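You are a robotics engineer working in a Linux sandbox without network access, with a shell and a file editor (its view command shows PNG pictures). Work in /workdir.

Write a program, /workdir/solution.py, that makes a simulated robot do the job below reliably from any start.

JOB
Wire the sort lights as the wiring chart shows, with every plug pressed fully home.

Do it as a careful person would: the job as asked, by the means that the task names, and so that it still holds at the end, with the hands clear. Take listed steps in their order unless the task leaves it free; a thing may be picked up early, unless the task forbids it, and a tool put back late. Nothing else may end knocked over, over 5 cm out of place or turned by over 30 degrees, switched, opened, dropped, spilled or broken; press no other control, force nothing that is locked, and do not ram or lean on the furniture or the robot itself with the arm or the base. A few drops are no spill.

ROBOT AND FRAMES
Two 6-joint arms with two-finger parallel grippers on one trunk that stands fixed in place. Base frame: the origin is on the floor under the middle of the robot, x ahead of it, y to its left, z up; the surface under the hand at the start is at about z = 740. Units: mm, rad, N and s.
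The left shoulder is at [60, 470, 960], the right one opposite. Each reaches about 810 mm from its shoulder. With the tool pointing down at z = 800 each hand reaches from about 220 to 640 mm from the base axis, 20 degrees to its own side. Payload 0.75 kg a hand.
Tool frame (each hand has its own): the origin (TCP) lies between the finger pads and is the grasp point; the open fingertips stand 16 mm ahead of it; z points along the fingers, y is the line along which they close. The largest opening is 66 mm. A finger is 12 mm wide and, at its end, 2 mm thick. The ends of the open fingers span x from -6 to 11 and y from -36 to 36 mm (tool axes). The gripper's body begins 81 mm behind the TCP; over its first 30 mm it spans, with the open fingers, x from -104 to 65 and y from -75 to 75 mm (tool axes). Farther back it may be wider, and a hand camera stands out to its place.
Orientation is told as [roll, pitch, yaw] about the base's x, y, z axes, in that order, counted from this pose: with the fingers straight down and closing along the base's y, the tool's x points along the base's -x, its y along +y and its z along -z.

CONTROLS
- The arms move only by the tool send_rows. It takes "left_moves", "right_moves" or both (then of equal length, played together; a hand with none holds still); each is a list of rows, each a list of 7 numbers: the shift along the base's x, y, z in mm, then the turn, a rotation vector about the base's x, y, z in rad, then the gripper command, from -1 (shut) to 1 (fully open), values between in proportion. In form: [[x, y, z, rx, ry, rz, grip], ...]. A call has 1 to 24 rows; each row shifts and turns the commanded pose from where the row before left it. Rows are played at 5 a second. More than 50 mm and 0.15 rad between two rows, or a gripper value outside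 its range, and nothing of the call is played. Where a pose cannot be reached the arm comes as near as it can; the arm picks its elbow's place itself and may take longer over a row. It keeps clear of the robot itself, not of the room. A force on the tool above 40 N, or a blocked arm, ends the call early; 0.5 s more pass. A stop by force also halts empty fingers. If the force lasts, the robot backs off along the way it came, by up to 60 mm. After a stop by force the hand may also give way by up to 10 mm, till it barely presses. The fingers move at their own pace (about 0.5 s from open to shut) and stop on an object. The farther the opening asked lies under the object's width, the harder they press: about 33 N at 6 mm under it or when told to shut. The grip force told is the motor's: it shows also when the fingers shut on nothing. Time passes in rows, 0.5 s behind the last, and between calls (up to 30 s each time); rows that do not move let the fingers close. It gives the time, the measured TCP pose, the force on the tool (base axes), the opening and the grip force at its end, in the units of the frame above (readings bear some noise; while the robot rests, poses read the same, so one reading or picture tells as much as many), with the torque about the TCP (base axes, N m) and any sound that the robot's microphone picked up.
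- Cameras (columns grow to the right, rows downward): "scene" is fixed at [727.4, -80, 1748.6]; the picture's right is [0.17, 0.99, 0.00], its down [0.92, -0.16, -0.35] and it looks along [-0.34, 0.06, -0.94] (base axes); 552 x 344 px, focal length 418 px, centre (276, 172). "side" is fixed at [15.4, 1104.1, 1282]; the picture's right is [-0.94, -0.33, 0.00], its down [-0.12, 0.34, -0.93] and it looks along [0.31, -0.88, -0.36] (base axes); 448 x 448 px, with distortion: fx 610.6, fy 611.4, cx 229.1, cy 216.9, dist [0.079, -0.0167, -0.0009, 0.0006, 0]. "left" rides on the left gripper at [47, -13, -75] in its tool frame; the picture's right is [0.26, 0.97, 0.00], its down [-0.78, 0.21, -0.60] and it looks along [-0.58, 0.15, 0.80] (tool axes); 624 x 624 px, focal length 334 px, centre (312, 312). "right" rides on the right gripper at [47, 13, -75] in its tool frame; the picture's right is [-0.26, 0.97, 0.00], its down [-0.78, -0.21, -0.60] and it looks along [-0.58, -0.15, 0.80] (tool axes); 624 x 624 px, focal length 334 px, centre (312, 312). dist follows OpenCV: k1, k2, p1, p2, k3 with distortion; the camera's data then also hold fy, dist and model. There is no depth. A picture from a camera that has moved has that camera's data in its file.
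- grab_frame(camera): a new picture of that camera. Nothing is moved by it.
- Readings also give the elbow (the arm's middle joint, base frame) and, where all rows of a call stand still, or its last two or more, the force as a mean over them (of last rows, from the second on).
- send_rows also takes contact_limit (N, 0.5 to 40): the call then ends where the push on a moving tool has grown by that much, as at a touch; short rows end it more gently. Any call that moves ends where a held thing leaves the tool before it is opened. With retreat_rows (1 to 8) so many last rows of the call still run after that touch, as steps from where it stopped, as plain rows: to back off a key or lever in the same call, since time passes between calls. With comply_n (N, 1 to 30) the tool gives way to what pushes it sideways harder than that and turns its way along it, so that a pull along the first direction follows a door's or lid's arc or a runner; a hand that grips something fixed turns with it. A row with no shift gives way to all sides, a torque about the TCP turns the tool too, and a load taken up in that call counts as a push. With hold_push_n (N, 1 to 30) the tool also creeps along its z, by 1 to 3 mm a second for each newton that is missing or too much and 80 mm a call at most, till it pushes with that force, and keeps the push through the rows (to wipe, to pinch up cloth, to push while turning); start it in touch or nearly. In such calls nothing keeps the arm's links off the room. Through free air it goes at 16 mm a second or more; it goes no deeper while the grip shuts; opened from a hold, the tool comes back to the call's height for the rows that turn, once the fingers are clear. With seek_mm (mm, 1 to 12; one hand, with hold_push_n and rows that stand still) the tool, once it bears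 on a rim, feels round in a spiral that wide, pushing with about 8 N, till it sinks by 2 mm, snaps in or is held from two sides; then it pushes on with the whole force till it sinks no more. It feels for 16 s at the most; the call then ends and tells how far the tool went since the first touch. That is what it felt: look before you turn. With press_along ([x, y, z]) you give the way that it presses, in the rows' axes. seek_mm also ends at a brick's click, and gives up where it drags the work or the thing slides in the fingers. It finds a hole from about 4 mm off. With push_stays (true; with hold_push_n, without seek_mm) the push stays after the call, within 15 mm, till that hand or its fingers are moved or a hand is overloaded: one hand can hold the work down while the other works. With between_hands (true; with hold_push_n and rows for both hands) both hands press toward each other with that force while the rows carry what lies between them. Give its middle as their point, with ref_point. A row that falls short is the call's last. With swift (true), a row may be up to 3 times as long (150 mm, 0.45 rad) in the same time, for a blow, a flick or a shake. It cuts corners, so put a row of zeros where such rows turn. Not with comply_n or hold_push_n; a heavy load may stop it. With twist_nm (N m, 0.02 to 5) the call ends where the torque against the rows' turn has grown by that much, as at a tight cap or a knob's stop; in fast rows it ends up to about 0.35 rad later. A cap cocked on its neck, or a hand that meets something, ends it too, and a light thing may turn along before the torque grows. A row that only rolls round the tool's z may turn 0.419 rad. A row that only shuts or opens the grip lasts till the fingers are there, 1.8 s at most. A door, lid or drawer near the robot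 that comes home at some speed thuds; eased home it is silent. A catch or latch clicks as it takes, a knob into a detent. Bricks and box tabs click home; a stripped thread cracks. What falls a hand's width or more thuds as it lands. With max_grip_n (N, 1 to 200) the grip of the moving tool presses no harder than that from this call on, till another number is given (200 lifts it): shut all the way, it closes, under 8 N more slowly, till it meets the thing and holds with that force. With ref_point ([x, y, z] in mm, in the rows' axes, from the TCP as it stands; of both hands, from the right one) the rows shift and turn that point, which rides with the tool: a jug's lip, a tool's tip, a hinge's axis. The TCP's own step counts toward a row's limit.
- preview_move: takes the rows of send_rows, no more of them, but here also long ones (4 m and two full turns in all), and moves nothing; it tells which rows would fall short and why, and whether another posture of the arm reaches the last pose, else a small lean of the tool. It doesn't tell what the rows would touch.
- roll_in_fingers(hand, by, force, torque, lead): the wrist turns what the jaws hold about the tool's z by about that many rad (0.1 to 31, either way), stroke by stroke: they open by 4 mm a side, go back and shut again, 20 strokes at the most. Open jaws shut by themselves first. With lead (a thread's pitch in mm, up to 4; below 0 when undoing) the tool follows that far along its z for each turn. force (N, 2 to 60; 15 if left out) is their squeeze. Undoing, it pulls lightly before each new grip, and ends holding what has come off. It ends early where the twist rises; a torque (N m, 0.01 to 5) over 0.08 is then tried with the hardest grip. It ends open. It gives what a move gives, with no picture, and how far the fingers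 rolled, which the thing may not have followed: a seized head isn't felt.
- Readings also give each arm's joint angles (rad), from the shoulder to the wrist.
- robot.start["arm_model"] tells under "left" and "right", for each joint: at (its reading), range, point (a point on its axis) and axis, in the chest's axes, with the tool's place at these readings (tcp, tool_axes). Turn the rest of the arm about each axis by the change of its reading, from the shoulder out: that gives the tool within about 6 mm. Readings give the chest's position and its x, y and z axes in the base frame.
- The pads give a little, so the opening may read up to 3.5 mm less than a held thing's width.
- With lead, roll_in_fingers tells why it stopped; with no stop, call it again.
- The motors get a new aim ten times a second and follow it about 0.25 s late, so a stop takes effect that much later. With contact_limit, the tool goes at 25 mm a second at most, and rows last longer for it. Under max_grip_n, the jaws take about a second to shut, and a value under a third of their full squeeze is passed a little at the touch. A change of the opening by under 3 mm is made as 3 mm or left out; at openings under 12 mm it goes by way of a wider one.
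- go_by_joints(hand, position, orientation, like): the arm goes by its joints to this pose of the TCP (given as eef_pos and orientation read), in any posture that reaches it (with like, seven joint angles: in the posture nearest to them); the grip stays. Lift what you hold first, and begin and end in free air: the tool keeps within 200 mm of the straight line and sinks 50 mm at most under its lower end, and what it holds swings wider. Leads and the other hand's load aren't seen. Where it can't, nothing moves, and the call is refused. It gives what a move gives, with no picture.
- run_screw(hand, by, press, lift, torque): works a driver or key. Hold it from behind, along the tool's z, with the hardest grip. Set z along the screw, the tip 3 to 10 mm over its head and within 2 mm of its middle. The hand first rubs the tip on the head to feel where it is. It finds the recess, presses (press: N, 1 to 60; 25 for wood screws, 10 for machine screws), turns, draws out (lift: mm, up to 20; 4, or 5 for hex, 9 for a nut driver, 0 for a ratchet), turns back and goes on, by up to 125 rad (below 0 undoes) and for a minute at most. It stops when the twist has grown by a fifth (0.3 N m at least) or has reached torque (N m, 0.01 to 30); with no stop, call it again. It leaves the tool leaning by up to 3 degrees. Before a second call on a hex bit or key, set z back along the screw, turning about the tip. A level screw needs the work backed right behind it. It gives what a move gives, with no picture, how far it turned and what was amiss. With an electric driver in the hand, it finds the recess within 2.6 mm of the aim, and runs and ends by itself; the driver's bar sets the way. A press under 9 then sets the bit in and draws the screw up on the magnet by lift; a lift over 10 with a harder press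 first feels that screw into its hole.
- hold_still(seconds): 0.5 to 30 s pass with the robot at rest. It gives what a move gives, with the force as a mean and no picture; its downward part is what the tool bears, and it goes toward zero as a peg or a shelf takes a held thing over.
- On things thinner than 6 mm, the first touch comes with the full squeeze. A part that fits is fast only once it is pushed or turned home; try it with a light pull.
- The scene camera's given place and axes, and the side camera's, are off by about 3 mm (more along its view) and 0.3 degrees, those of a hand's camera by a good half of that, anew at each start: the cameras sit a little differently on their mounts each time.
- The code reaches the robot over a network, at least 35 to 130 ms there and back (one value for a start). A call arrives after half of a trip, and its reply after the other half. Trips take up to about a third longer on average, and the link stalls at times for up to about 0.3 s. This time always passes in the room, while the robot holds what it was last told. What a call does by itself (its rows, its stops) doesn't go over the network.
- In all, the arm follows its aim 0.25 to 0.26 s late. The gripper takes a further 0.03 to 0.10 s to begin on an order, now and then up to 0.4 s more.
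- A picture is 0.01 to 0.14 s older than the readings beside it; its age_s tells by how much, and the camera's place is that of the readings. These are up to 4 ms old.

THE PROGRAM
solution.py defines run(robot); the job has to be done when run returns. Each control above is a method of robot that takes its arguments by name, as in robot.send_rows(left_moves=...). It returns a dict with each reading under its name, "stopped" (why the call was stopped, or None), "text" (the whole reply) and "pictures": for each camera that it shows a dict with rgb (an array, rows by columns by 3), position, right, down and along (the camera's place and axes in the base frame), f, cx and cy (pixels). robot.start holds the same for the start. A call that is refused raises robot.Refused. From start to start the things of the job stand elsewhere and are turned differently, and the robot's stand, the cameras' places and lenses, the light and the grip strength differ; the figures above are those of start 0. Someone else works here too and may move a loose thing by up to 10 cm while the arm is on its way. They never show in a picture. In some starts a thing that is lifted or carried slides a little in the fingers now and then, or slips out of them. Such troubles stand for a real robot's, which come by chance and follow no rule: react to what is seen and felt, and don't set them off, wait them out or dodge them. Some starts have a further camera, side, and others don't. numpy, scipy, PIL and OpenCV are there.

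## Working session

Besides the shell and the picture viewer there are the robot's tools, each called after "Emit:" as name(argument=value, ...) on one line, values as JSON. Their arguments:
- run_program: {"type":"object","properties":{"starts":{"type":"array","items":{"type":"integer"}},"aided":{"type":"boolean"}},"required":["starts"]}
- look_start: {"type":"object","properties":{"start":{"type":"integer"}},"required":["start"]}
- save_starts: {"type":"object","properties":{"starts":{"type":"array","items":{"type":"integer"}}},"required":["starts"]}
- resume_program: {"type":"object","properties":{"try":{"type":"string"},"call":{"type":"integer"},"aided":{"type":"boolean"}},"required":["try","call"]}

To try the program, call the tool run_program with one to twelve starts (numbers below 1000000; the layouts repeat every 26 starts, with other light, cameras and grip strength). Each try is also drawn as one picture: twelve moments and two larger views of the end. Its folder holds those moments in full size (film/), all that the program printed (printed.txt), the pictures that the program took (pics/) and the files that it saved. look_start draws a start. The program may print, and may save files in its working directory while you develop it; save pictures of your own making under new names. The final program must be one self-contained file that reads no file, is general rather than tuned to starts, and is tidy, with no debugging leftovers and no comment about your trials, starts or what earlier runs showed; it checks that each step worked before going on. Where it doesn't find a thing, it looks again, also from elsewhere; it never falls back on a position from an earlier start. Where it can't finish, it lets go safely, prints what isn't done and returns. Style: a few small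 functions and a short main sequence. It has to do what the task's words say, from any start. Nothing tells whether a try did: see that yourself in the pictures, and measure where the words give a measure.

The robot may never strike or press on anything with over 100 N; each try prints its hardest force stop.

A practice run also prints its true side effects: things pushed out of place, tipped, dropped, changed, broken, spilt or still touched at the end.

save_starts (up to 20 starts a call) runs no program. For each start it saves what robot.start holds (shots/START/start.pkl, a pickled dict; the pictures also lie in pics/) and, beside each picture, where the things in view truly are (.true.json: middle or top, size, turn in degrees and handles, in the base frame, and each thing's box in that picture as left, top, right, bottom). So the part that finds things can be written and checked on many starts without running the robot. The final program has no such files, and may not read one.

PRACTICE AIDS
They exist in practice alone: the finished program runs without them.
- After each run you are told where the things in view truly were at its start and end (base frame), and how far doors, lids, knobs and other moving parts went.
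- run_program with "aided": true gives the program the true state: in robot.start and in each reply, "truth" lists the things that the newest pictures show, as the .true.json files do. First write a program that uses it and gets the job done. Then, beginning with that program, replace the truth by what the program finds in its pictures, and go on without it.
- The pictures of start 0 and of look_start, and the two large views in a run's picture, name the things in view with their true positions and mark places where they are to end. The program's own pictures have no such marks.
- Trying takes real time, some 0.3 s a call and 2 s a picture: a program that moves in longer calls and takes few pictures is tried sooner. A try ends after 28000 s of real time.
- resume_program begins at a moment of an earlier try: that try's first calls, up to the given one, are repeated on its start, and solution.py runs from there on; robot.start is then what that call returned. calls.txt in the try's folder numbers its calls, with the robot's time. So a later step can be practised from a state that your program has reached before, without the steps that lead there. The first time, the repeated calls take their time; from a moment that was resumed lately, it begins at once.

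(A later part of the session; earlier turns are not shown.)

```bash
cd /workdir && ls && ls dev && wc -l dev/w_*.py solution.py && cat dev/w_arm.py
```

```text
dev
dev_v1
dev_v2
dev_v3
pics
runs
shots
solution.py
start0
__pycache__
a.png
ba.pkl
base.py
build.py
c0.py
cal.pkl
cal0.py
cal1.py
dev_err.py
devlog.py
e1.py
ed.py
exp.py
k.py
kin.py
m0.png
m1.png
m2.png
mont.py
near2.npy
ortho.py
p.py
plot.py
resume.txt
rowfit0.py
s.sh
st2.py
st3.py
t_c.py
t_cal.py
t_col.py
t_h.py
t_held.py
t_keep.py
t_lay.py
t_len.py
t_near.py
t_near2.py
t_q.py
t_reach.py
t_row.py
t_spot.py
t_spot2.py
t_stand.py
v.py
w_arm.py
w_cell.py
w_eye.py
w_job.py
w_plug.py
   224 dev/w_arm.py
   174 dev/w_cell.py
   210 dev/w_eye.py
   637 dev/w_job.py
   206 dev/w_plug.py
  1455 solution.py
  2906 total
import cv2
import numpy as np
from scipy.spatial.transform import Rotation

from devlog import *  # DEV
X, Y, Z = np.eye(3)
DOWN = np.diag([-1.0, 1.0, -1.0])
UPPER_ARM, FOREARM, HAND = np.array([59.55, 0.0, 300.0]), 300.0, 199.7
LIMITS = np.array([[-3.05, -1.81, 0.04, -3.05, -1.83, -3.05], [3.05, 1.22, 3.10, 3.05, 2.19, 3.05]])
STIFFNESS = np.array([175, 200, 300, 40, 80, 16.0])
LEAD_LOW = np.array([-0.002, -0.044, -0.012, -0.004, -0.002, -0.005])
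LEAD_HIGH = np.array([0.002, -0.006, 0.003, 0.003, 0.006, 0.003])


def rot(v):
    return cv2.Rodrigues(np.asarray(v, float))[0]


def turn_of(R):
    return Rotation.from_matrix(R).as_rotvec()


def unit(v):
    return v / np.linalg.norm(v)


def tool_axes(yaw=0.0, tilt=0.0, roll=0.0):
    """Fingers down, leant forward by tilt, turned by yaw and rolled about themselves (degrees)."""
    yaw, tilt, roll = np.radians([yaw, tilt, roll])
    return rot(yaw * Z) @ rot(-tilt * Y) @ DOWN @ rot(roll * Z)


def forward(sign, q):
    """Tool place, tool axes and Jacobian of an arm; sign is -1 for the left one."""
    R, at, axes, points = np.eye(3), np.array([60.0, -470.0 * sign, 960.0]), [], []
    for angle, axis, link in zip(q, (sign * Z, Y, Y, sign * Z, Y, sign * Z), (0 * Z, UPPER_ARM, FOREARM * Z, 0 * Z, 0 * Z, HAND * Z)):
        axes.append(R @ axis)
        points.append(at)
        R = R @ rot(axis * angle)
        at = at + R @ link
    return at, R, np.vstack([np.cross(axes, at - np.array(points)).T, np.transpose(axes)])


def inverse(sign, p, R):
    """The two elbow-up postures for a tool pose, or none if it is out of reach."""
    w = p - HAND * R[:, 2] - [60.0, -470.0 * sign, 960.0]
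    upper, reach = np.linalg.norm(UPPER_ARM), np.linalg.norm(w)
    bend = (reach ** 2 - upper ** 2 - FOREARM ** 2) / (2 * upper * FOREARM)
    if abs(bend) > 0.985:
        return []
    bend, slant, heading = np.arccos(bend), np.arctan2(UPPER_ARM[0], UPPER_ARM[2]), np.arctan2(w[1], w[0])
    q2 = np.arctan2(np.hypot(w[0], w[1]), w[2]) - np.arctan2(FOREARM * np.sin(bend), upper + FOREARM * np.cos(bend)) - slant
    M = (rot(heading * Z) @ rot((q2 + bend + slant) * Y)).T @ R
    return [np.array([sign * heading, q2, bend + slant, sign * np.arctan2(k * M[1, 2], k * M[0, 2]),
                      k * np.arccos(np.clip(M[2, 2], -1, 1)), sign * np.arctan2(k * M[2, 1], -k * M[2, 0])]) for k in (1, -1)]


class Trouble(Exception):
    """A step did not work, and has to be made anew."""


class Arm:
    """An arm that is moved in true coordinates; its soft joints are led by what their friction and weight take."""

    def __init__(self, robot, side):
        self.robot, self.side, self.sign = robot, side, -1 if side == 'left' else 1
        self.offsets, self.shift = np.zeros(6), np.zeros(3)
        self.grip, self.aim, self.snapped = 1.0, None, False
        self.take(robot.start)

    def take(self, reply):
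        self.reply = reply
        self.q = np.delete(reply[self.side + '_joint angles'], 2)
        self.opening = reply[self.side + '_opening']
        self.snapped |= any(line.startswith('heard') and ('snap' in line or 'click' in line) for line in reply.get('text', '').split('\n'))

    def forward(self, q):
        p, R, J = forward(self.sign, q + self.offsets)
        return p + self.shift, R, J

    def pose(self):
        p, R, _ = self.forward(self.q)
        return p + self.reply[self.side + '_eef_pos'] - forward(self.sign, self.q)[0], R

    def distance_to(self, q):
        return np.linalg.norm(self.pose()[0] - self.forward(q)[0])

    def postures(self, p, R):
        found = [q - self.offsets for q in inverse(self.sign, p - self.shift, R)]
        return [q for q in found if np.all((q > LIMITS[0] + 0.04) & (q < LIMITS[1] - 0.04))]

    def solve(self, p, R, near):
        found = self.postures(p, R)
        return min(found, key=lambda q: np.abs(q - near).sum()) if found else None

    def straight(self, q, p, R, step=25.0):
        """Postures along a straight line from posture q to a pose; None if the wrist would have to flip."""
        a, A, _ = self.forward(q)
        shift, turn, path = p - a, turn_of(R @ A.T), [q]
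        count = int(max(np.linalg.norm(shift) / step, np.linalg.norm(turn) / 0.1)) + 1
        for t in np.arange(1, count + 1) / count:
            path.append(self.solve(a + t * shift, rot(t * turn) @ A, path[-1]))
            if path[-1] is None or np.abs(path[-1] - path[-2]).max() > 0.6:
                return None
        return path[1:]

    def swing(self, q, goal, hump=0.0):
        """Postures that turn the wrist's joints evenly while the tool goes straight, or over a hump, to the goal."""
        a, b, path = self.forward(q)[0], self.forward(goal)[0], []
        count = int(max(np.linalg.norm(b - a) / 28, np.abs(goal - q).max() / 0.13)) + 1
        for t in np.arange(1, count + 1) / count:
            between = q + t * (goal - q)
            for _ in range(3):
                p, _, J = self.forward(between)
                between[:3] += np.linalg.solve(J[:3, :3].T @ J[:3, :3] + 3000 * np.eye(3), J[:3, :3].T @ (a + t * (b - a) + hump * np.sin(np.pi * t) * Z - p))
                between[2] = max(between[2], 0.5)
            path.append(between)
        return path[:-1] + [goal]

    def jump(self, q):
        """Go to a posture by the joints; False if the robot refuses."""
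        aim = q + np.where(q > self.q, LEAD_HIGH, LEAD_LOW)
        p, R, _ = forward(self.sign, aim)
        try:
            self.take(self.robot.go_by_joints(hand=self.side, position=p.tolist(), like=np.insert(aim, 2, 0).tolist(),
                                              orientation=Rotation.from_matrix(R @ DOWN).as_euler('xyz').tolist()))
        except self.robot.Refused:
            LOG('REFUSED', self.side, self.q, q, self.forward(q)[0])  # DEV
            return False
        LOG('jump', self.side, self.forward(q)[0], q, self.q - q, self.reply['time_s'])  # DEV
        self.aim = None if self.reply['stopped'] else aim
        if self.reply['stopped']:
            raise Trouble(self.reply['stopped'])
        return True

    def send(self, rows):
        self.take(self.robot.send_rows(**{self.side + '_moves': [[*map(float, row), self.grip] for row in rows]}))
        if self.reply['stopped']:
            self.aim = None
            raise Trouble(self.reply['stopped'])

    def play(self, aims):
        poses, rows = [forward(self.sign, q) for q in [self.aim, *aims]], []
        for (a, A, _), (b, B, _) in zip(poses, poses[1:]):
            row = np.r_[b - a, turn_of(B @ A.T)]
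            parts = int(max(np.linalg.norm(row[:3]) / 49, np.linalg.norm(row[3:]) / 0.148)) + 1
            rows += [row / parts] * parts
        for i in range(0, len(rows), 24):
            self.send(rows[i:i + 24])
        self.aim = aims[-1]

    def follow(self, path):
        if self.aim is None:
            self.aim = self.q + (LEAD_LOW + LEAD_HIGH) / 2
        aims, lead = [], np.clip(self.aim - self.q, LEAD_LOW, LEAD_HIGH)
        for a, b in zip([self.q, *path], path):
            lead = np.where(b - a > 2e-4, LEAD_HIGH, np.where(b - a < -2e-4, LEAD_LOW, lead))
            aims.append(b + lead)
        self.play(aims)
        if self.distance_to(path[-1]) > 11:
            self.aim = None
        LOG('follow', self.side, len(path), self.forward(path[-1])[0], path[-1], self.q - path[-1], self.reply['time_s'])  # DEV

    def travel(self, path):
        """Go along a path in free air; by the joints, piece by piece, where the wrist is nearly straight."""
        bends = np.array([self.q, *path])[:, 4]
        if self.aim is not None and (bends.min() > 0.25 or bends.max() < -0.25):
            self.follow(path)
        else:
            for piece in np.array_split(np.array(path), len(path) // 7 + 1):
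                if not self.jump(piece[-1]):
                    self.follow(piece)
        if self.aim is None or np.abs(self.q - path[-1]).max() > 0.25:
            self.jump(path[-1])
        if self.distance_to(path[-1]) > 30:
            raise Trouble('the arm has not arrived')

    def line(self, p, R, step=20.0):
        path = self.straight(self.q, p, R, step)
        if path is None:
            raise Trouble('no straight way')
        if self.aim is not None or not self.jump(path[-1]):
            self.follow(path)
        if self.aim is None:
            raise Trouble('the arm has not arrived')

    def back_off(self, back, up):
        """Draw the hand upward and, as far as its reach allows, back along its fingers, whatever it was last told."""
        p, R = self.pose()
        shifts = [up * Z - share * back * R[:, 2] for share in (1, 0.6, 0.3, 0)]
        shift = next((shift for shift in shifts if any(q[2] > 0.5 for q in self.postures(p + shift, R))), shifts[-1])
        self.aim = None
        self.send([np.r_[shift, 0 * Z] / 3] * 3)

    def set_opening(self, opening):
        self.grip = max(opening / 33.0 - 1.0, -1.0)
        self.send([np.zeros(6)])

    def nudge(self, point, goal, R):
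        """One small correction that brings a point (in tool axes) to the goal; only joints with a real need are stirred."""
        a, A = self.pose()
        J, weight = self.forward(self.q)[2], np.array([1, 1, 0.5, 60, 60, 60])
        J[:3] += np.cross(J[3:].T, A @ point).T
        J, error = J * weight[:, None], np.r_[goal - a - A @ point, turn_of(R @ A.T)] * weight
        need, lead = np.linalg.solve(J.T @ J + 300 * np.eye(6), J.T @ error), self.aim - self.q
        edge = np.where(need > 0, np.clip(lead, LEAD_HIGH - 0.002, LEAD_HIGH + 0.012), np.clip(lead, LEAD_LOW - 0.012, LEAD_LOW + 0.002))
        self.play([np.where(np.abs(need) > [0.0007, 0.002, 0.002, 0.003, 0.002, 0.004], self.q + need + edge, self.aim + 0.5 * need)])

    def settle(self, point, goal, R, within, tries=8):
        for _ in range(tries):
            a, A = self.pose()
            error = a + A @ point - goal
            LOG('  settle', error)  # DEV
            if np.linalg.norm(error[:2]) < within and error[2] < 1.5:
                return
            self.nudge(point, goal + np.clip(error[2], -2, 0) * Z, R)

    def push(self, point, force):
        """Aim the joints so that the hand bears straight down, or pulls up, with this force at a point (in tool axes)."""
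        _, R, J = self.forward(self.q)
        way = np.linalg.lstsq(J, np.r_[-Z, 0 * Z], rcond=1e-4)[0] * np.sign(force)
        edge = (LEAD_LOW + LEAD_HIGH) / 2 + (LEAD_HIGH - LEAD_LOW) / 2 * np.tanh(way / 5e-4)
        aim = self.q + edge + J.T @ np.r_[-force * Z, np.cross(R @ point, -force * Z)] / 1000 / STIFFNESS
        self.play([(self.aim + aim) / 2, aim])
```

```bash
cd /workdir && cat dev/w_job.py
```

```text
from w_cell import *

from collections import namedtuple

CHART = [('link', 'B OUT', 'C IN'), ('link', 'C OUT', 'D IN'), ('link', 'D OUT', 'BUZZER IN'), ('link', 'A OUT', 'B IN'),
         ('link', 'CONTROLLER OUT', 'A IN'), ('scanner', 'SCANNER DATA', 'CONTROLLER DATA'), ('power', 'POWER DC', 'CONTROLLER DC')]
KINDS = {name: kind for kind, *names in CHART for name in names}
TURNS = {'link': (0, 180), 'scanner': (0, 180), 'power': (0, -30, 30, -60, 60)}
GRIP_BACK, GRIP_AHEAD = 20.0, 8.5
FINGER_CORNER = np.array([10.0, 0.0, 16.0])
HOVER = 24.0
UPRIGHT = np.c_[-Z, -Y, -X]
PROBES = (((0, 0), (-2, 0), (2, 0)), ((-1, 1.6), (1, -1.6), (-4, 0), (4, 0)), ((-1, -1.6), (1, 1.6), (0, 0), (-6, 0), (6, 0)))
Grasp = namedtuple('Grasp', 'cost plug arm lean pose posture')


class Empty(Trouble):
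    """A socket holds no plug."""


class Lost(Trouble):
    """The free end of a lead is nowhere on the bench."""


def measured(cell, seen):
    """The full pose of a spotted plug, from a closer look if need be; None if it is no plug."""
    plug = fit_lying([seen.view], seen)
    if plug.score < 0.6 or np.linalg.norm(plug.middle() - plug.view.place) > 330:
        again = cell.look_for_plugs(patch(seen.middle(), 40, 40), 210)
        plug = max((fit_lying([each.view], each) for each in again if each.kind == seen.kind and same_place(each, seen, 20)), key=lambda plug: plug.score, default=None)
    if plug is None or plug.score < 0.45:
        cell.loose = [each for each in cell.loose if not same_place(each, seen, 8)]
        return None
    return plug


def cord_end(cell, plug):
    """Where a plug's cord is seen to lead: 1 onto the units, -1 to another loose plug, 0 out of sight."""
    path = trace_cord(plug.view, plug)
    for other in cell.loose:
        if other.kind == plug.kind and not same_place(other, plug, 15):
            near = np.linalg.norm(plug.view.on_plane(path, BENCH + 7) - other.middle(), axis=1) < 8
            if near.any() and near.argmax() > 25 and near.argmax() > len(path) - 9:
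                return -1
    return int(plug.view.on_plane(path, TOP)[:, 0].max() > cell.survey.state[0] + FRONT + 4)


def partner_of(cell, plug):
    """The loose plug that lies abreast of this one, and so most likely belongs to its lead; or None."""
    def mismatch(other):
        along, aside, _ = (other.middle() - plug.middle()) @ rot(np.arctan2(plug.axes[1, 0], plug.axes[0, 0]) * Z)
        return abs(along) + 0.2 * abs(aside) + 100 * np.linalg.norm(other.axes[:2, 0] - plug.axes[:2, 0])

    return min((other for other in cell.loose if other.kind == plug.kind and not same_place(other, plug, 15) and mismatch(other) < 70), key=mismatch, default=None)


def find_lead(cell, kind, names):
    """The plugs of the loose lead of this kind that lies nearest to these sockets."""
    def known():
        return sorted((plug for plug in cell.loose if plug.kind == kind), key=lambda plug: abs(plug.middle()[1] - middle))

    middle = np.mean([cell.socket(name)[1] for name in names])
    half_done = sum(KINDS[name] == kind for name in cell.seated) % 2
    for attempt in range(7):
        if not known() or attempt == 3:
            cell.sweep()
            continue
        nearest = known()[0]
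        found = cell.look_for_plugs(patch((nearest.middle() + (partner_of(cell, nearest) or nearest).middle()) / 2 - 30 * X, 70, 70), 230)
        cell.loose = [plug for plug in cell.loose if not (half_done and plug in found and cord_end(cell, plug) > 0)]
        if known() and known()[0] in found:
            plugs = [measured(cell, plug) for plug in known() if plug in found and same_place(plug, known()[0], 75)]
            if any(plugs):
                return [plug for plug in plugs if plug]
    raise Trouble(f'no {kind} lead is found')


def find_free_end(cell, kind, name):
    """The loose plug of the lead that sits in this socket."""
    def merit(plug):
        if kind != 'link':
            return 2 + plug.score
        expected = same_place(plug, cell.expected, 30) and plug.axes[:, 0] @ cell.expected.axes[:, 0] > 0.7
        return 2 * cord_end(cell, plug) - plug.axes[0, 0] + expected - 1.5 * any(same_place(plug, old, 8) for old in cell.untouched)

    at, y = cell.expected.middle() + 15 * X, cell.socket(name)[1]
    for middle, least in ((at, 1.5), (cell.bench(100, y), 1.5), (cell.bench(110, y + 120), 1.5), (cell.bench(110, y - 120), 1.5), (cell.bench(210, y), 0.5),
                          (cell.bench(70, y + 50), 0.5), (cell.bench(70, y - 50), 0.5), (cell.bench(130, y + 190), 0), (cell.bench(130, y - 190), 0), (at, -0.9)):
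        found = cell.look_for_plugs(patch(middle, 90, 100), 270, np.array([0.2, 0, -1]))
        found = [plug for plug in found if plug.kind == kind and np.linalg.norm(plug.middle() - cell.socket(name)) < 340]
        LOG('  merits', *[(round(merit(plug), 1), cord_end(cell, plug)) for plug in found])  # DEV
        for seen in sorted((plug for plug in found if merit(plug) > least), key=merit, reverse=True):
            plug = measured(cell, seen)
            if plug:
                cell.expected = plug
                return [plug]
    raise Lost(f'the other end of the lead in {name} is not found')


def held_pose(kind, lean, by_faces=False):
    """Where a plug sits in the fingers: leaning from their line toward the hand's camera, held by its sides or by its broad faces."""
    along = rot(np.radians(lean) * Y) @ Z
    wide = np.cross(along, -Y) if by_faces else -Y
    return Plug(kind, GRIP_AHEAD * Z + GRIP_BACK * along, np.c_[along, wide, np.cross(along, wide)])


def edgewise(held):
    """Whether the fingers hold a plug by its broad faces."""
    return abs(held.axes[1, 1]) < 0.7


def crooked(arm, held):
    """Whether the fingers have caught a plug by its corners."""
    return arm.opening > BODY[held.kind][1] - 0.2


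def tool_for(held, place, axes):
    """The tool pose that puts a held plug at this place, with these axes."""
    R = axes @ held.axes.T
    return place - R @ held.place, R


def grasp_pose(plug, lean, skew=0):
    """The tool pose in which the fingers close level on a lying plug, turned from its line by skew (degrees)."""
    along = rot(np.radians(skew) * Z) @ plug.axes[:, 0]
    level = unit(np.cross(Z, along))
    return tool_for(held_pose(plug.kind, lean), plug.at(-GRIP_BACK * X) + GRIP_BACK * along, np.c_[along, level, np.cross(along, level)])


def upright_at(cell, kind, name, height, turn=0):
    """Place and axes of a plug whose tip is this high over a socket."""
    return cell.socket(name) + (height + SHELL[kind][0]) * Z, rot((cell.survey.state[3] + np.radians(turn)) * Z) @ UPRIGHT


def free_room(cell, places):
    """How far these places are from the other loose plugs and from the cords behind them."""
    clutter = np.array([other.at(-back * X) for other in cell.untouched for back in range(0, 181, 30)] + [9999 * X])
    return min(np.linalg.norm((clutter - place)[:, :2], axis=1).min() for place in places)


def landing_place(cell, first, second, bend):
    """A free place before the row for the lead's other plug to come down; it lies flat most often on the side away from the cord's bend."""
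    a, b = cell.socket(first)[1], cell.socket(second)[1]

    def merit(y):
        room = free_room(cell, [cell.bench(before, y) for before in (200, 160, 120)])
        return min(room, 75) - 0.25 * abs(y - a - np.clip(b - a, -100, 100) / 2) - 0.5 * max(0, 110 - y * np.sign(b)) + 0.4 * np.clip(bend * (a - y), -30, 50)

    return cell.bench(215, max(cell.before_row(a + np.arange(-110, 111, 10)), key=merit))


def lifting(held, pose, whole):
    """The poses that raise a plug from the bench, or its whole lead."""
    p, R = pose
    poses = [[(p + 60 * Z - 10 * R[:, 2] * (X + Y), rot(yaw * Z) @ R, 4 * abs(yaw)) for yaw in (0, -0.3, 0.3)]]
    if whole:
        poses.append([(np.r_[(p - back * R @ held.axes[:, 0])[:2], 1000], rot(angle * R[:, 1]) @ R, abs(back - 40) / 40 + abs(angle - 0.25))
                      for back in (0, 40, 90) for angle in (-0.3, 0.25, 0.6)])
    return poses


def trailing(arm, landing, end):
    """The poses that let a hanging plug down at the landing place, and trail its cord toward the end pose."""
    p, R = end
    return [[(place - 50 * pitch * X, rot(yaw * Z) @ rot(pitch * Y) @ R, (pitch + abs(yaw)) / share) for pitch in (0, 0.35, 0.7) for yaw in (0, 0.5 * arm.sign)]
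            for place, share in ((landing + 290 * Z - 20 * X, 1), (landing + 240 * Z - 20 * X, 1), ((landing + p) / 2 * (X + Y) + 940 * Z, 0.5))]


def entries(cell, arm, held, names):
    """The sockets and turns with which this hand can push its plug home, and their costs."""
    for name, turn in itertools.product(names, TURNS[held.kind]):
        home = tool_for(held, *upright_at(cell, held.kind, name, -SHELL[held.kind][0], turn))
        strains = [strain(q) for q in arm.postures(*home) if roomy(q)]
        if strains and cell.clearance(*home) > (3.5 if edgewise(held) else 2):
            outer = abs(cell.socket(name)[1]) > min(abs(cell.socket(other)[1]) for other in names)
            yield 1.5 * min(strains) + 2 * (1 - unit(home[1][:2, 2])[0]) + 1.5 * outer, name, turn


def plan_carry(cell, arm, held, pose, names, bend, start=None):
    """Postures, socket, turn and landing place of the best way from the pose of a grasp to above a socket; or None."""
    for _, name, turn in sorted(entries(cell, arm, held, names)):
        hover = tool_for(held, *upright_at(cell, held.kind, name, HOVER, turn))
        landing = landing_place(cell, name, *set(names) - {name}, bend) if len(names) == 2 else None
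        poses = lifting(held, pose, len(names) == 2) + (trailing(arm, landing, hover) if len(names) == 2 else []) + [[(*hover, 0)]]
        keys = route(arm, poses, start)[1] if start is not None else route(arm, [[(*pose, 0)]] + poses)[1]
        if keys:
            return keys, name, turn, landing


def crowding(plug):
    """How much of other leads lies where the fingers have to go."""
    clutter = np.maximum.reduce([lead_mask(plug.view, kind) for kind in BODY])
    beside = [(a - GRIP_BACK, k * (BODY[plug.kind][1] / 2 + b), -4) for a in range(-9, 10, 3) for b in (6, 8, 10, 12) for k in (1, -1)]
    return float(plug.view.sample(clutter, plug.view.project(plug.at(np.array(beside)))).mean())


def grasps(cell, plug, arm):
    """Every way for this arm to take a plug; ways that have failed cost more."""
    crowd = 12 * crowding(plug)
    for lean, skew in itertools.product(range(44, 125, 4), (0, -12, 12)):
        p, R = grasp_pose(plug, lean, skew)
        near = p - 32 * R[:, 2] + 6 * Z
        room = min(cell.clearance(p, R), cell.clearance(near, R))
        postures = [q for q in arm.postures(p, R) if roomy(q) and arm.straight(q, near, R)] if room > 3 else []
        failed = sum(2 + 2 * (old.arm.side == arm.side and abs(lean - old.lean) < 7) for old in cell.tried if same_place(old.plug, plug, 12))
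        for q in postures:
            yield Grasp(crowd + failed + abs(skew) / 3 + ((lean - 56) / 10) ** 2 + 3 * ramp(room, 15, 3) + strain(q), plug, arm, lean, (p, R), q)


def bend_of(cell, plug):
    """To which side of a plug its cord turns: 1 to the left, -1 to the right, 0 if that is not known."""
    partner = partner_of(cell, plug)
    return np.sign(np.cross(plug.axes[:, 0], partner.middle() - plug.middle())[2]) if partner else 0


def plan_grasp(cell, plugs, names):
    """The grasp that leads best to one of the sockets or, failing that, lets the plug be laid elsewhere."""
    options = []
    for plug, arm in itertools.product(plugs, cell.arms):
        bend = bend_of(cell, plug) if len(names) == 2 else 0
        for grasp in grasps(cell, plug, arm):
            options.append((grasp.cost + 12, grasp, None))
            for cost, name, _ in sorted(entries(cell, arm, held_pose(plug.kind, grasp.lean), names))[:1]:
                onward = np.sign(sum(SOCKETS[other] - SOCKETS[name] for other in names))
                options.append((grasp.cost + cost + 0.8 * bend * onward, grasp, bend))
    for _, grasp, bend in sorted(options, key=lambda option: option[0]):
        if bend is None or plan_carry(cell, grasp.arm, held_pose(grasp.plug.kind, grasp.lean), grasp.pose, names, bend):
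            return grasp
    raise Trouble('no hand can take the plug')


def found_again(view, plug):
    """The plug as a near view shows it, which may be some way from where it was expected."""
    found, span = fit_lying([plug.view, view], plug), np.arange(-60, 60, 1.5)
    if found.score < 0.62:
        spotted = spot_plugs(view, plug.kind, plug.middle()[0] + span, plug.middle()[1] + span, plug.ground)
        found = max([found] + [fit_lying([view], seen) for seen in spotted if same_place(seen, plug, 22)], key=lambda each: each.score)
    KEEP('near', view, plug=found, before=plug)  # DEV
    LOG('near', found.score, found.middle(), describe(found), 'was', plug.middle(), describe(plug))  # DEV
    if found.score < 0.45 or not same_place(found, plug, 22) or unit(found.axes[:2, 0]) @ unit(plug.axes[:2, 0]) < 0.93:
        raise Trouble('the plug is not where it was seen')
    return found


def come_near(cell, grasp, names):
    """Look at the plug from just above it, and amend the grasp by what that shows."""
    arm, (p, R), opening = grasp.arm, grasp.pose, BODY[grasp.plug.kind][1] + 18
    near = arm.solve(p - 32 * R[:, 2] + 6 * Z, R, grasp.posture)
    high = arm.solve(p - 50 * R[:, 2] + 45 * Z, R, grasp.posture)
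    cell.go(arm, near if high is None or np.abs(high - near).max() > 1 else high)
    arm.grip = opening / 33 - 1
    arm.travel(arm.swing(arm.q, near))
    if abs(arm.opening - opening) > 4:
        arm.set_opening(opening)
    plug = found_again(cell.picture(arm), grasp.plug)
    on_side = plug.kind != 'power' and abs(plug.axes[2, 1]) > 0.75

    def cost(other):
        return other.cost + abs(other.lean - grasp.lean) / 5 + 5 * (not any(entries(cell, arm, held_pose(plug.kind, other.lean, on_side), names)))

    options = [other for other in grasps(cell, plug, arm) if arm.straight(arm.q, other.pose[0] - 22 * other.pose[1][:, 2], other.pose[1])]
    if not options:
        raise Trouble('the hand cannot take the plug as it lies')
    return min(options, key=cost)


def pick(cell, grasp, names):
    """Take a plug, and tell how it sits in the fingers."""
    arm, (_, width, thickness) = grasp.arm, BODY[grasp.plug.kind]
    try:
        grasp = come_near(cell, grasp, names)
    finally:
        cell.tried.append(grasp)
    p, R = grasp.pose
    floor = grasp.plug.ground - 16 * R[2, 2] + 6 * abs(R[2, 0])
    p = np.r_[p[:2], max(p[2], floor)]
    arm.line(p - 22 * R[:, 2], R, 8)
    arm.line(p - 12 * R[:, 2], R, 6)
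    arm.settle(0 * Z, p - 9 * R[:, 2], R, 1.3, 3)
    arm.line(p - (1.5 if p[2] < floor + 1.5 else 0) * Z, R, 4)
    p, R = arm.pose()
    arm.set_opening(0)
    taken = grasp.plug.carried(-R.T @ p, R.T)
    lean = np.degrees(np.arctan2(taken.axes[0, 0], taken.axes[2, 0]))
    LOG('picked', arm.opening, arm.reply[arm.side + '_grip_force'], taken.place, grasp.lean, np.degrees(np.arcsin(taken.axes[1, 0])), lean)  # DEV
< truncated lines 286-320 >
...kind][0]
    arm.line(goal + 10 * Z - R @ tip, R, 6)
    arm.line(goal + 4 * Z - R @ tip, R, 3)
    arm.settle(tip, goal + 2 * Z, R, 0.7)
    arm.nudge(tip, goal - 2 * Z, R)
    for force, least in ((6, -3), (11, 0.14 * length), (14, 0.25 * length), (17, 0.36 * length), (19, 0.4 * length)):
        arm.push(tip, force)
        p, A = arm.pose()
        depth = socket[2] - (p + A @ tip)[2]
        LOG('  probe', goal - socket, force, p + A @ tip - socket, np.degrees(turn_of(A @ R.T)), arm.reply[arm.side + '_force'], arm.snapped)  # DEV
        if arm.snapped or depth > 0.7 * length:
            break
        if depth < least:
            KEEP('miss', CELL[0].picture(arm))  # DEV
            arm.push(tip, 0)
            return False
    return True


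def insert(cell, arm, held, name, turn):
    """From above the socket: line the plug up and feel it into the hole."""
    CHECK(cell, 'hover', arm=arm, held=held, name=name, turn=turn)  # DEV
    CELL[:] = [cell]  # DEV
    arm.snapped = False
    for offsets in PROBES:
        view = cell.picture(arm)
        held = held_in_view(arm, view, held)
        socket, axes = socket_in_view(cell, view, held.kind, name, turn)
        home, R = tool_for(held, socket, axes)
        if held.score < 0.2 or cell.clearance(home, R) < 0:
            raise Trouble('the plug sits badly in the fingers')
        ahead = unit(R[:, 2] * (X + Y))
        if any(probe(arm, held, socket, socket + forth * ahead + aside * np.cross(Z, ahead), R) for forth, aside in offsets):
            return
        arm.line(home + (HOVER + SHELL[held.kind][0]) * Z, R, 8)
    raise Trouble(f'the plug does not find the socket {name}')


def let_go(arm, kind):
    """Ease off, open the fingers a little and draw them back."""
    if arm.aim is not None:
        arm.push(0 * Z, 0)
    arm.set_opening(BODY[kind][1] + 13)
    arm.back_off(50, 14)


def standing(cell, view, kind, name):
    """The plug that stands in a socket and how high it is above home; None if there is none."""
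    socket, axes = socket_in_view(cell, view, kind, name)
    plug = fit_near(view, Plug(kind, socket + 2 * Z, axes), np.array([6, 0.8, 0.6, 0.05, 0.05, 0.03]), [(rise, 0, 0, 0, 0, 0) for rise in (2, -2, -6)])
    filled = view.sample(lead_mask(view, kind), view.project(plug.middle() + CORNERS * [4, 3, 9])).mean()
    KEEP('stand', view, plug=plug)  # DEV
    LOG('standing', name, plug.score, filled, plug.place - socket, np.degrees(turn_of(axes.T @ plug.axes)))  # DEV
    return (plug, plug.place[2] - socket[2]) if filled > 0.5 else (None, np.inf)


def press_back(arm, plug, R):
    """Push on the back of a standing plug, with a fingertip on either side of its cord, till it has snapped and sinks no more."""
    back = plug.at(-BODY[plug.kind][0] * X)
    arm.line(back + 7 * Z - R @ (FINGER_CORNER + 25 * Z), R, 12)
    arm.line(back + 7 * Z - R @ FINGER_CORNER, R, 8)
    arm.settle(FINGER_CORNER, back + 3 * Z, R, 0.9)
    arm.set_opening(8)
    arm.nudge(FINGER_CORNER, back - Z, R)
    for force in (7, 13, 18, 22, 24, 26, 28, 30, 31):
        height = arm.pose()[0][2]
        arm.push(FINGER_CORNER, force)
        LOG('  back', force, arm.pose()[0] + arm.pose()[1] @ FINGER_CORNER - back, arm.reply[arm.side + '_force'], arm.opening, arm.snapped)  # DEV
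        enough = arm.snapped and force > 22 or np.linalg.norm(arm.reply[arm.side + '_force']) > 33
        if enough and height - arm.pose()[0][2] < 0.4:
            return


def press_home(cell, arm, kind, name):
    """With the open hand just before a socket: press its plug till it is seen to be home."""
    for presses in range(4):
        plug, gap = standing(cell, cell.picture(arm), kind, name)
        if plug is None:
            raise Empty(f'the plug has not stayed in {name}')
        if presses and gap < 1.0 or presses == 3:
            return
        CHECK(cell, 'back', arm=arm, plug=plug, kind=kind, name=name)  # DEV
        try:
            press_back(arm, plug, arm.pose()[1])
        except Trouble as trouble:
            print(f'pressing in {name}: {trouble}')
            LOG('TROUBLE in press', trouble)  # DEV
        let_go(arm, kind)


def resting_places(cell, kind, names, anchor, y, far):
    """Places near y where a plug could lie flat for a hand that reaches one of the sockets, with their costs."""
    def takes(arm, plug, lean, skew):
        pose = grasp_pose(plug, lean, skew)
        return any(roomy(q) and strain(q) < 2.5 for q in arm.postures(*pose)) and cell.clearance(*pose) > 8

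    grips = [(arm, lean) for arm in cell.arms for lean in (48, 56, 64, 72) if any(entries(cell, arm, held_pose(kind, lean), names))]
    if anchor:
        spots = itertools.product((205, 175, 145), cell.before_row(y + np.arange(-180, 181, 30)), (180, 145, 215))
    else:
        spots = itertools.product((150, 120, 90), cell.before_row(y + np.arange(-480, 481, 20)), (0, -25, 25))
    for before, across, heading in spots:
        plug = cell.lying(kind, before, across, heading)
        if not anchor or np.linalg.norm(plug.place - cell.socket(anchor)) < 250:
            doubt = np.mean([not any(takes(arm, plug, lean, skew) for arm, lean in grips) for skew in (-18, 0, 18)])
            crowd = ramp(free_room(cell, [plug.place, plug.at(-40 * X)]), 55, 15)
            yield 12 * doubt + 5 * crowd + abs(across - y) / 70 + abs(before - (205 if far else 145)) / 30 + 2 * abs(plug.axes[1, 0]) + np.random.rand(), plug


def resting_poses(cell, held, plug):
    """Tool poses that set a held plug down there, with their costs; one held by its faces is tipped over, this way and that by turns."""
    slants = [(35, 25), (35, 155), (25, 33), (25, 147)] if edgewise(held) else [(0, 0), (15, 0), (30, 0)]
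    for pitch, roll in slants:
        tipped = Plug(held.kind, plug.place, plug.axes @ rot(np.radians(pitch) * Y) @ rot(np.radians(roll) * X))
        p, R = tool_for(held, plug.place + (BENCH + 4 - tipped.lowest()) * Z, tipped.axes)
        if cell.clearance(p, R) > 2:
            yield p, R, 5 * ((roll > 90) == cell.turnovers % 2) if edgewise(held) else pitch / 20


def stretching(cell, anchor, plug, p, R):
    """The poses, before a plug is laid, that draw its anchored cord nearly straight, so that the cord's bend comes to lie on the bench."""
    out = (plug.place - cell.socket(anchor)) * (X + Y)
    return [[(p + 50 * Z + unit(out) * reach - out, R, (295 - reach) / 20) for reach in (295, 270, 245, np.linalg.norm(out))]]


def lay_down(cell, arm, held, names, anchor, origin):
    """Put the plug flat on the bench, where a hand can take it and bring it to its socket; else back at its origin."""
    awry = edgewise(held) or crooked(arm, held)
    y = np.mean([cell.socket(name)[1] for name in (*names, anchor)]) if anchor else origin[0][1]
    options = []
    for cost, plug in sorted(resting_places(cell, held.kind, names, anchor, y, anchor and awry), key=lambda option: option[0]):
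        if options and cost > min(option[0] for option in options):
            break
        for p, R, more in resting_poses(cell, held, plug):
            poses = lifting(held, arm.pose(), False) + (stretching(cell, anchor, plug, p, R) if anchor and awry else [])
            way, keys = route(arm, poses + [[(p + 45 * Z, R, 0)], [(p, R, 0)]], arm.q)
            if keys:
                options.append((cost + more + 0.5 * way, plug, keys[1:-1], p, R))
    if not options:
        options = [(0, held.carried(*origin), route(arm, [[(origin[0] + 30 * Z, origin[1], 0)]], arm.q)[1][1:], origin[0] + 3 * Z, origin[1])]
    _, plug, keys, p, R = min(options, key=lambda option: option[0])
    LOG('LAY DOWN', plug.middle(), describe(plug), describe(held.carried(p, R)), len(options), _)  # DEV
    cell.loose, cell.expected, cell.turnovers = cell.loose + [plug], plug, cell.turnovers + edgewise(held)
    for q in keys:
        arm.travel(cell.way(arm, q, 15))
    arm.line(p, R, 10)
    arm.set_opening(BODY[held.kind][1] + 14)
    arm.back_off(40, 30)


def seat(cell, arm, held, names, anchor, bend):
    """Bring the plug in the hand to one of these sockets and press it home, or at least lay it where that can be done."""
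    origin = arm.pose()
    try:
        plan = None if crooked(arm, held) else plan_carry(cell, arm, held, origin, names, bend, arm.q)
        if plan is None:
            raise Trouble('this hand cannot bring the plug to its socket as it holds it')
        keys, name, turn, landing = plan
        LOG('CARRY', name, turn, landing, bend, 'Q' if edgewise(held) else '')  # DEV
        if not anchor:
            cell.expected = cell.lying(held.kind, 140, landing[1], 180)
        for q in keys[1:]:
            arm.travel(cell.way(arm, q, 15, 30 if anchor and q is keys[-1] else 0))
        insert(cell, arm, held, name, turn)
    except Trouble as trouble:
        LOG('TROUBLE holding', trouble, arm.opening)  # DEV
        if arm.opening > 9:
            lay_down(cell, arm, held, names, anchor, origin)
        elif not anchor:
            withdraw(cell)
            cell.sweep()
        raise
    let_go(arm, held.kind)
    press_home(cell, arm, held.kind, name)
    cell.seated.append(name)
    LOG('SEATED', name, arm.reply['time_s'])  # DEV


def plug_in(cell, plugs, names, anchor):
    """Take one of these plugs and seat it in one of these sockets."""
    grasp = plan_grasp(cell, plugs, names)
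    plug, bend = grasp.plug, bend_of(cell, grasp.plug)
    LOG('PLAN', names, grasp.arm.side, grasp.lean, plug.middle(), describe(plug), plug.score, crowding(plug), grasp.posture, grasp.cost)  # DEV
    own = [plug] if anchor else [plug, partner_of(cell, plug) or plug]
    cell.untouched = [other for other in cell.loose if not any(same_place(other, each, 15) for each in own)]
    held = pick(cell, grasp, names)
    cell.loose = list(cell.untouched)
    seat(cell, grasp.arm, held, names, anchor, bend)


def come_before(cell, name):
    """Bring an open hand just before a seated plug; gives the arm and the turn with which it would hold the plug."""
    kind, held = KINDS[name], held_pose(KINDS[name], 56)
    _, turn, arm = min(((cost, turn, arm) for arm in cell.arms for cost, _, turn in entries(cell, arm, held, [name])),
                       key=lambda option: option[0], default=(0, 0, cell.arms[int(cell.socket(name)[1] < 0)]))
    p, R = tool_for(held, *upright_at(cell, kind, name, -SHELL[kind][0], turn))
    postures = arm.postures(p - 50 * R[:, 2] + 14 * Z, R)
    if not postures:
        raise Trouble(f'no hand reaches {name}')
    cell.go(arm, min(postures, key=strain))
    arm.set_opening(BODY[kind][1] + 13)
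    return arm, turn


def plug_anew(cell, name, names):
    """Pull a seated plug out and seat it again, which lays its cord and its other plug afresh."""
    cell.seated.remove(name)
    arm, turn = come_before(cell, name)
    view, held = cell.picture(arm), held_pose(KINDS[name], 56)
    if standing(cell, view, held.kind, name)[0] is None:
        raise Empty(f'the plug has not stayed in {name}')
    p, R = tool_for(held, *socket_in_view(cell, view, held.kind, name, turn))
    try:
        arm.line(p - 16 * R[:, 2], R, 8)
        arm.settle(0 * Z, p - 12 * R[:, 2], R, 1.0, 4)
        arm.line(p, R, 4)
        arm.set_opening(0)
        for force in range(6, 33, 4):
            arm.push(held.tip(), -force)
            LOG('  pull', force, arm.pose()[0] - p, arm.reply[arm.side + '_force'], arm.opening)  # DEV
            if arm.pose()[0][2] > p[2] + SHELL[held.kind][0]:
                break
        else:
            raise Trouble(f'the plug in {name} does not come out')
    except Trouble:
        cell.seated.append(name)
        raise
    seat(cell, arm, held, names, None, 0)


def withdraw(cell):
    """Open the hand that was at work and lift it clear."""
    for arm in cell.busy:
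        try:
            arm.set_opening(max(arm.opening, 32))
            if arm.pose()[0][2] < 900:
                arm.back_off(35, 40)
        except Trouble as trouble:
            print(trouble)


def connect(cell, kind, names):
    """Put the two plugs of one lead into these sockets."""
    failures = 0
    for _ in range(24):
        waiting = [name for name in names if name not in cell.seated]
        anchor = next((name for name in names if name in cell.seated), None)
        if not waiting:
            return
        CHECK(cell, 'step')  # DEV
        try:
            if anchor and failures >= 7:
                failures = 0
                LOG('ANEW', anchor)  # DEV
                plug_anew(cell, anchor, names)
            else:
                plug_in(cell, find_free_end(cell, kind, anchor) if anchor else find_lead(cell, kind, names), waiting, anchor)
            failures = 0
        except Trouble as trouble:
            print(f'{" - ".join(names)}: {trouble}')
            LOG('TROUBLE', trouble)  # DEV
            failures += 7 if isinstance(trouble, Lost) else 1
            withdraw(cell)
            if 'lead is found' in str(trouble):  # DEV
                return  # DEV


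def press_again(cell, name):
    """Go back to a seated plug and press it home."""
    arm, _ = come_before(cell, name)
    arm.snapped = False
    press_home(cell, arm, KINDS[name], name)


def check_row(cell):
    """Look along the seated plugs: press those that stand proud, and give up those that have come out."""
    view = None
    for name in sorted(cell.seated, key=SOCKETS.get):
        body = cell.socket(name) + 15 * Z + CORNERS * [7, 9, 15]
        try:
            if view is None or np.linalg.norm(view.place - body, axis=1).max() > 240 or view.sample(view.free, view.project(body)).min() < 1:
                view = cell.look(patch(body.mean(0) + 40 * Y, 20, 55), 185, np.array([0.8, 0, -1]))
            if standing(cell, view, KINDS[name], name)[1] > 1.5:
                LOG('AGAIN', name)  # DEV
                press_again(cell, name)
        except Trouble as trouble:
            print(f'{name}: {trouble}')
            LOG('TROUBLE', trouble)  # DEV
            if isinstance(trouble, Empty):
                cell.seated.remove(name)
            withdraw(cell)


def finish(cell):
    """Take both hands clear, and say what is not done."""
    for arm in cell.arms:
        try:
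            cell.park(arm)
        except Trouble as trouble:
            print(f'parking the {arm.side} arm: {trouble}')
    missing = [name for name in SOCKETS if name not in cell.seated]
    print(f'Not done: no plug is home in {", ".join(missing)}.' if missing else 'All leads are wired, and their plugs pressed home.')


CELL = []  # DEV
def run(robot):
    cell = Cell(robot)
    cell.calibrate()
    cell.sweep()
    for _ in range(3):
        for kind, *names in CHART:
            connect(cell, kind, names)
        CHECK(cell, 'final')  # DEV
        check_row(cell)
        if len(cell.seated) == len(SOCKETS):
            break
        break  # DEV
    finish(cell)
```

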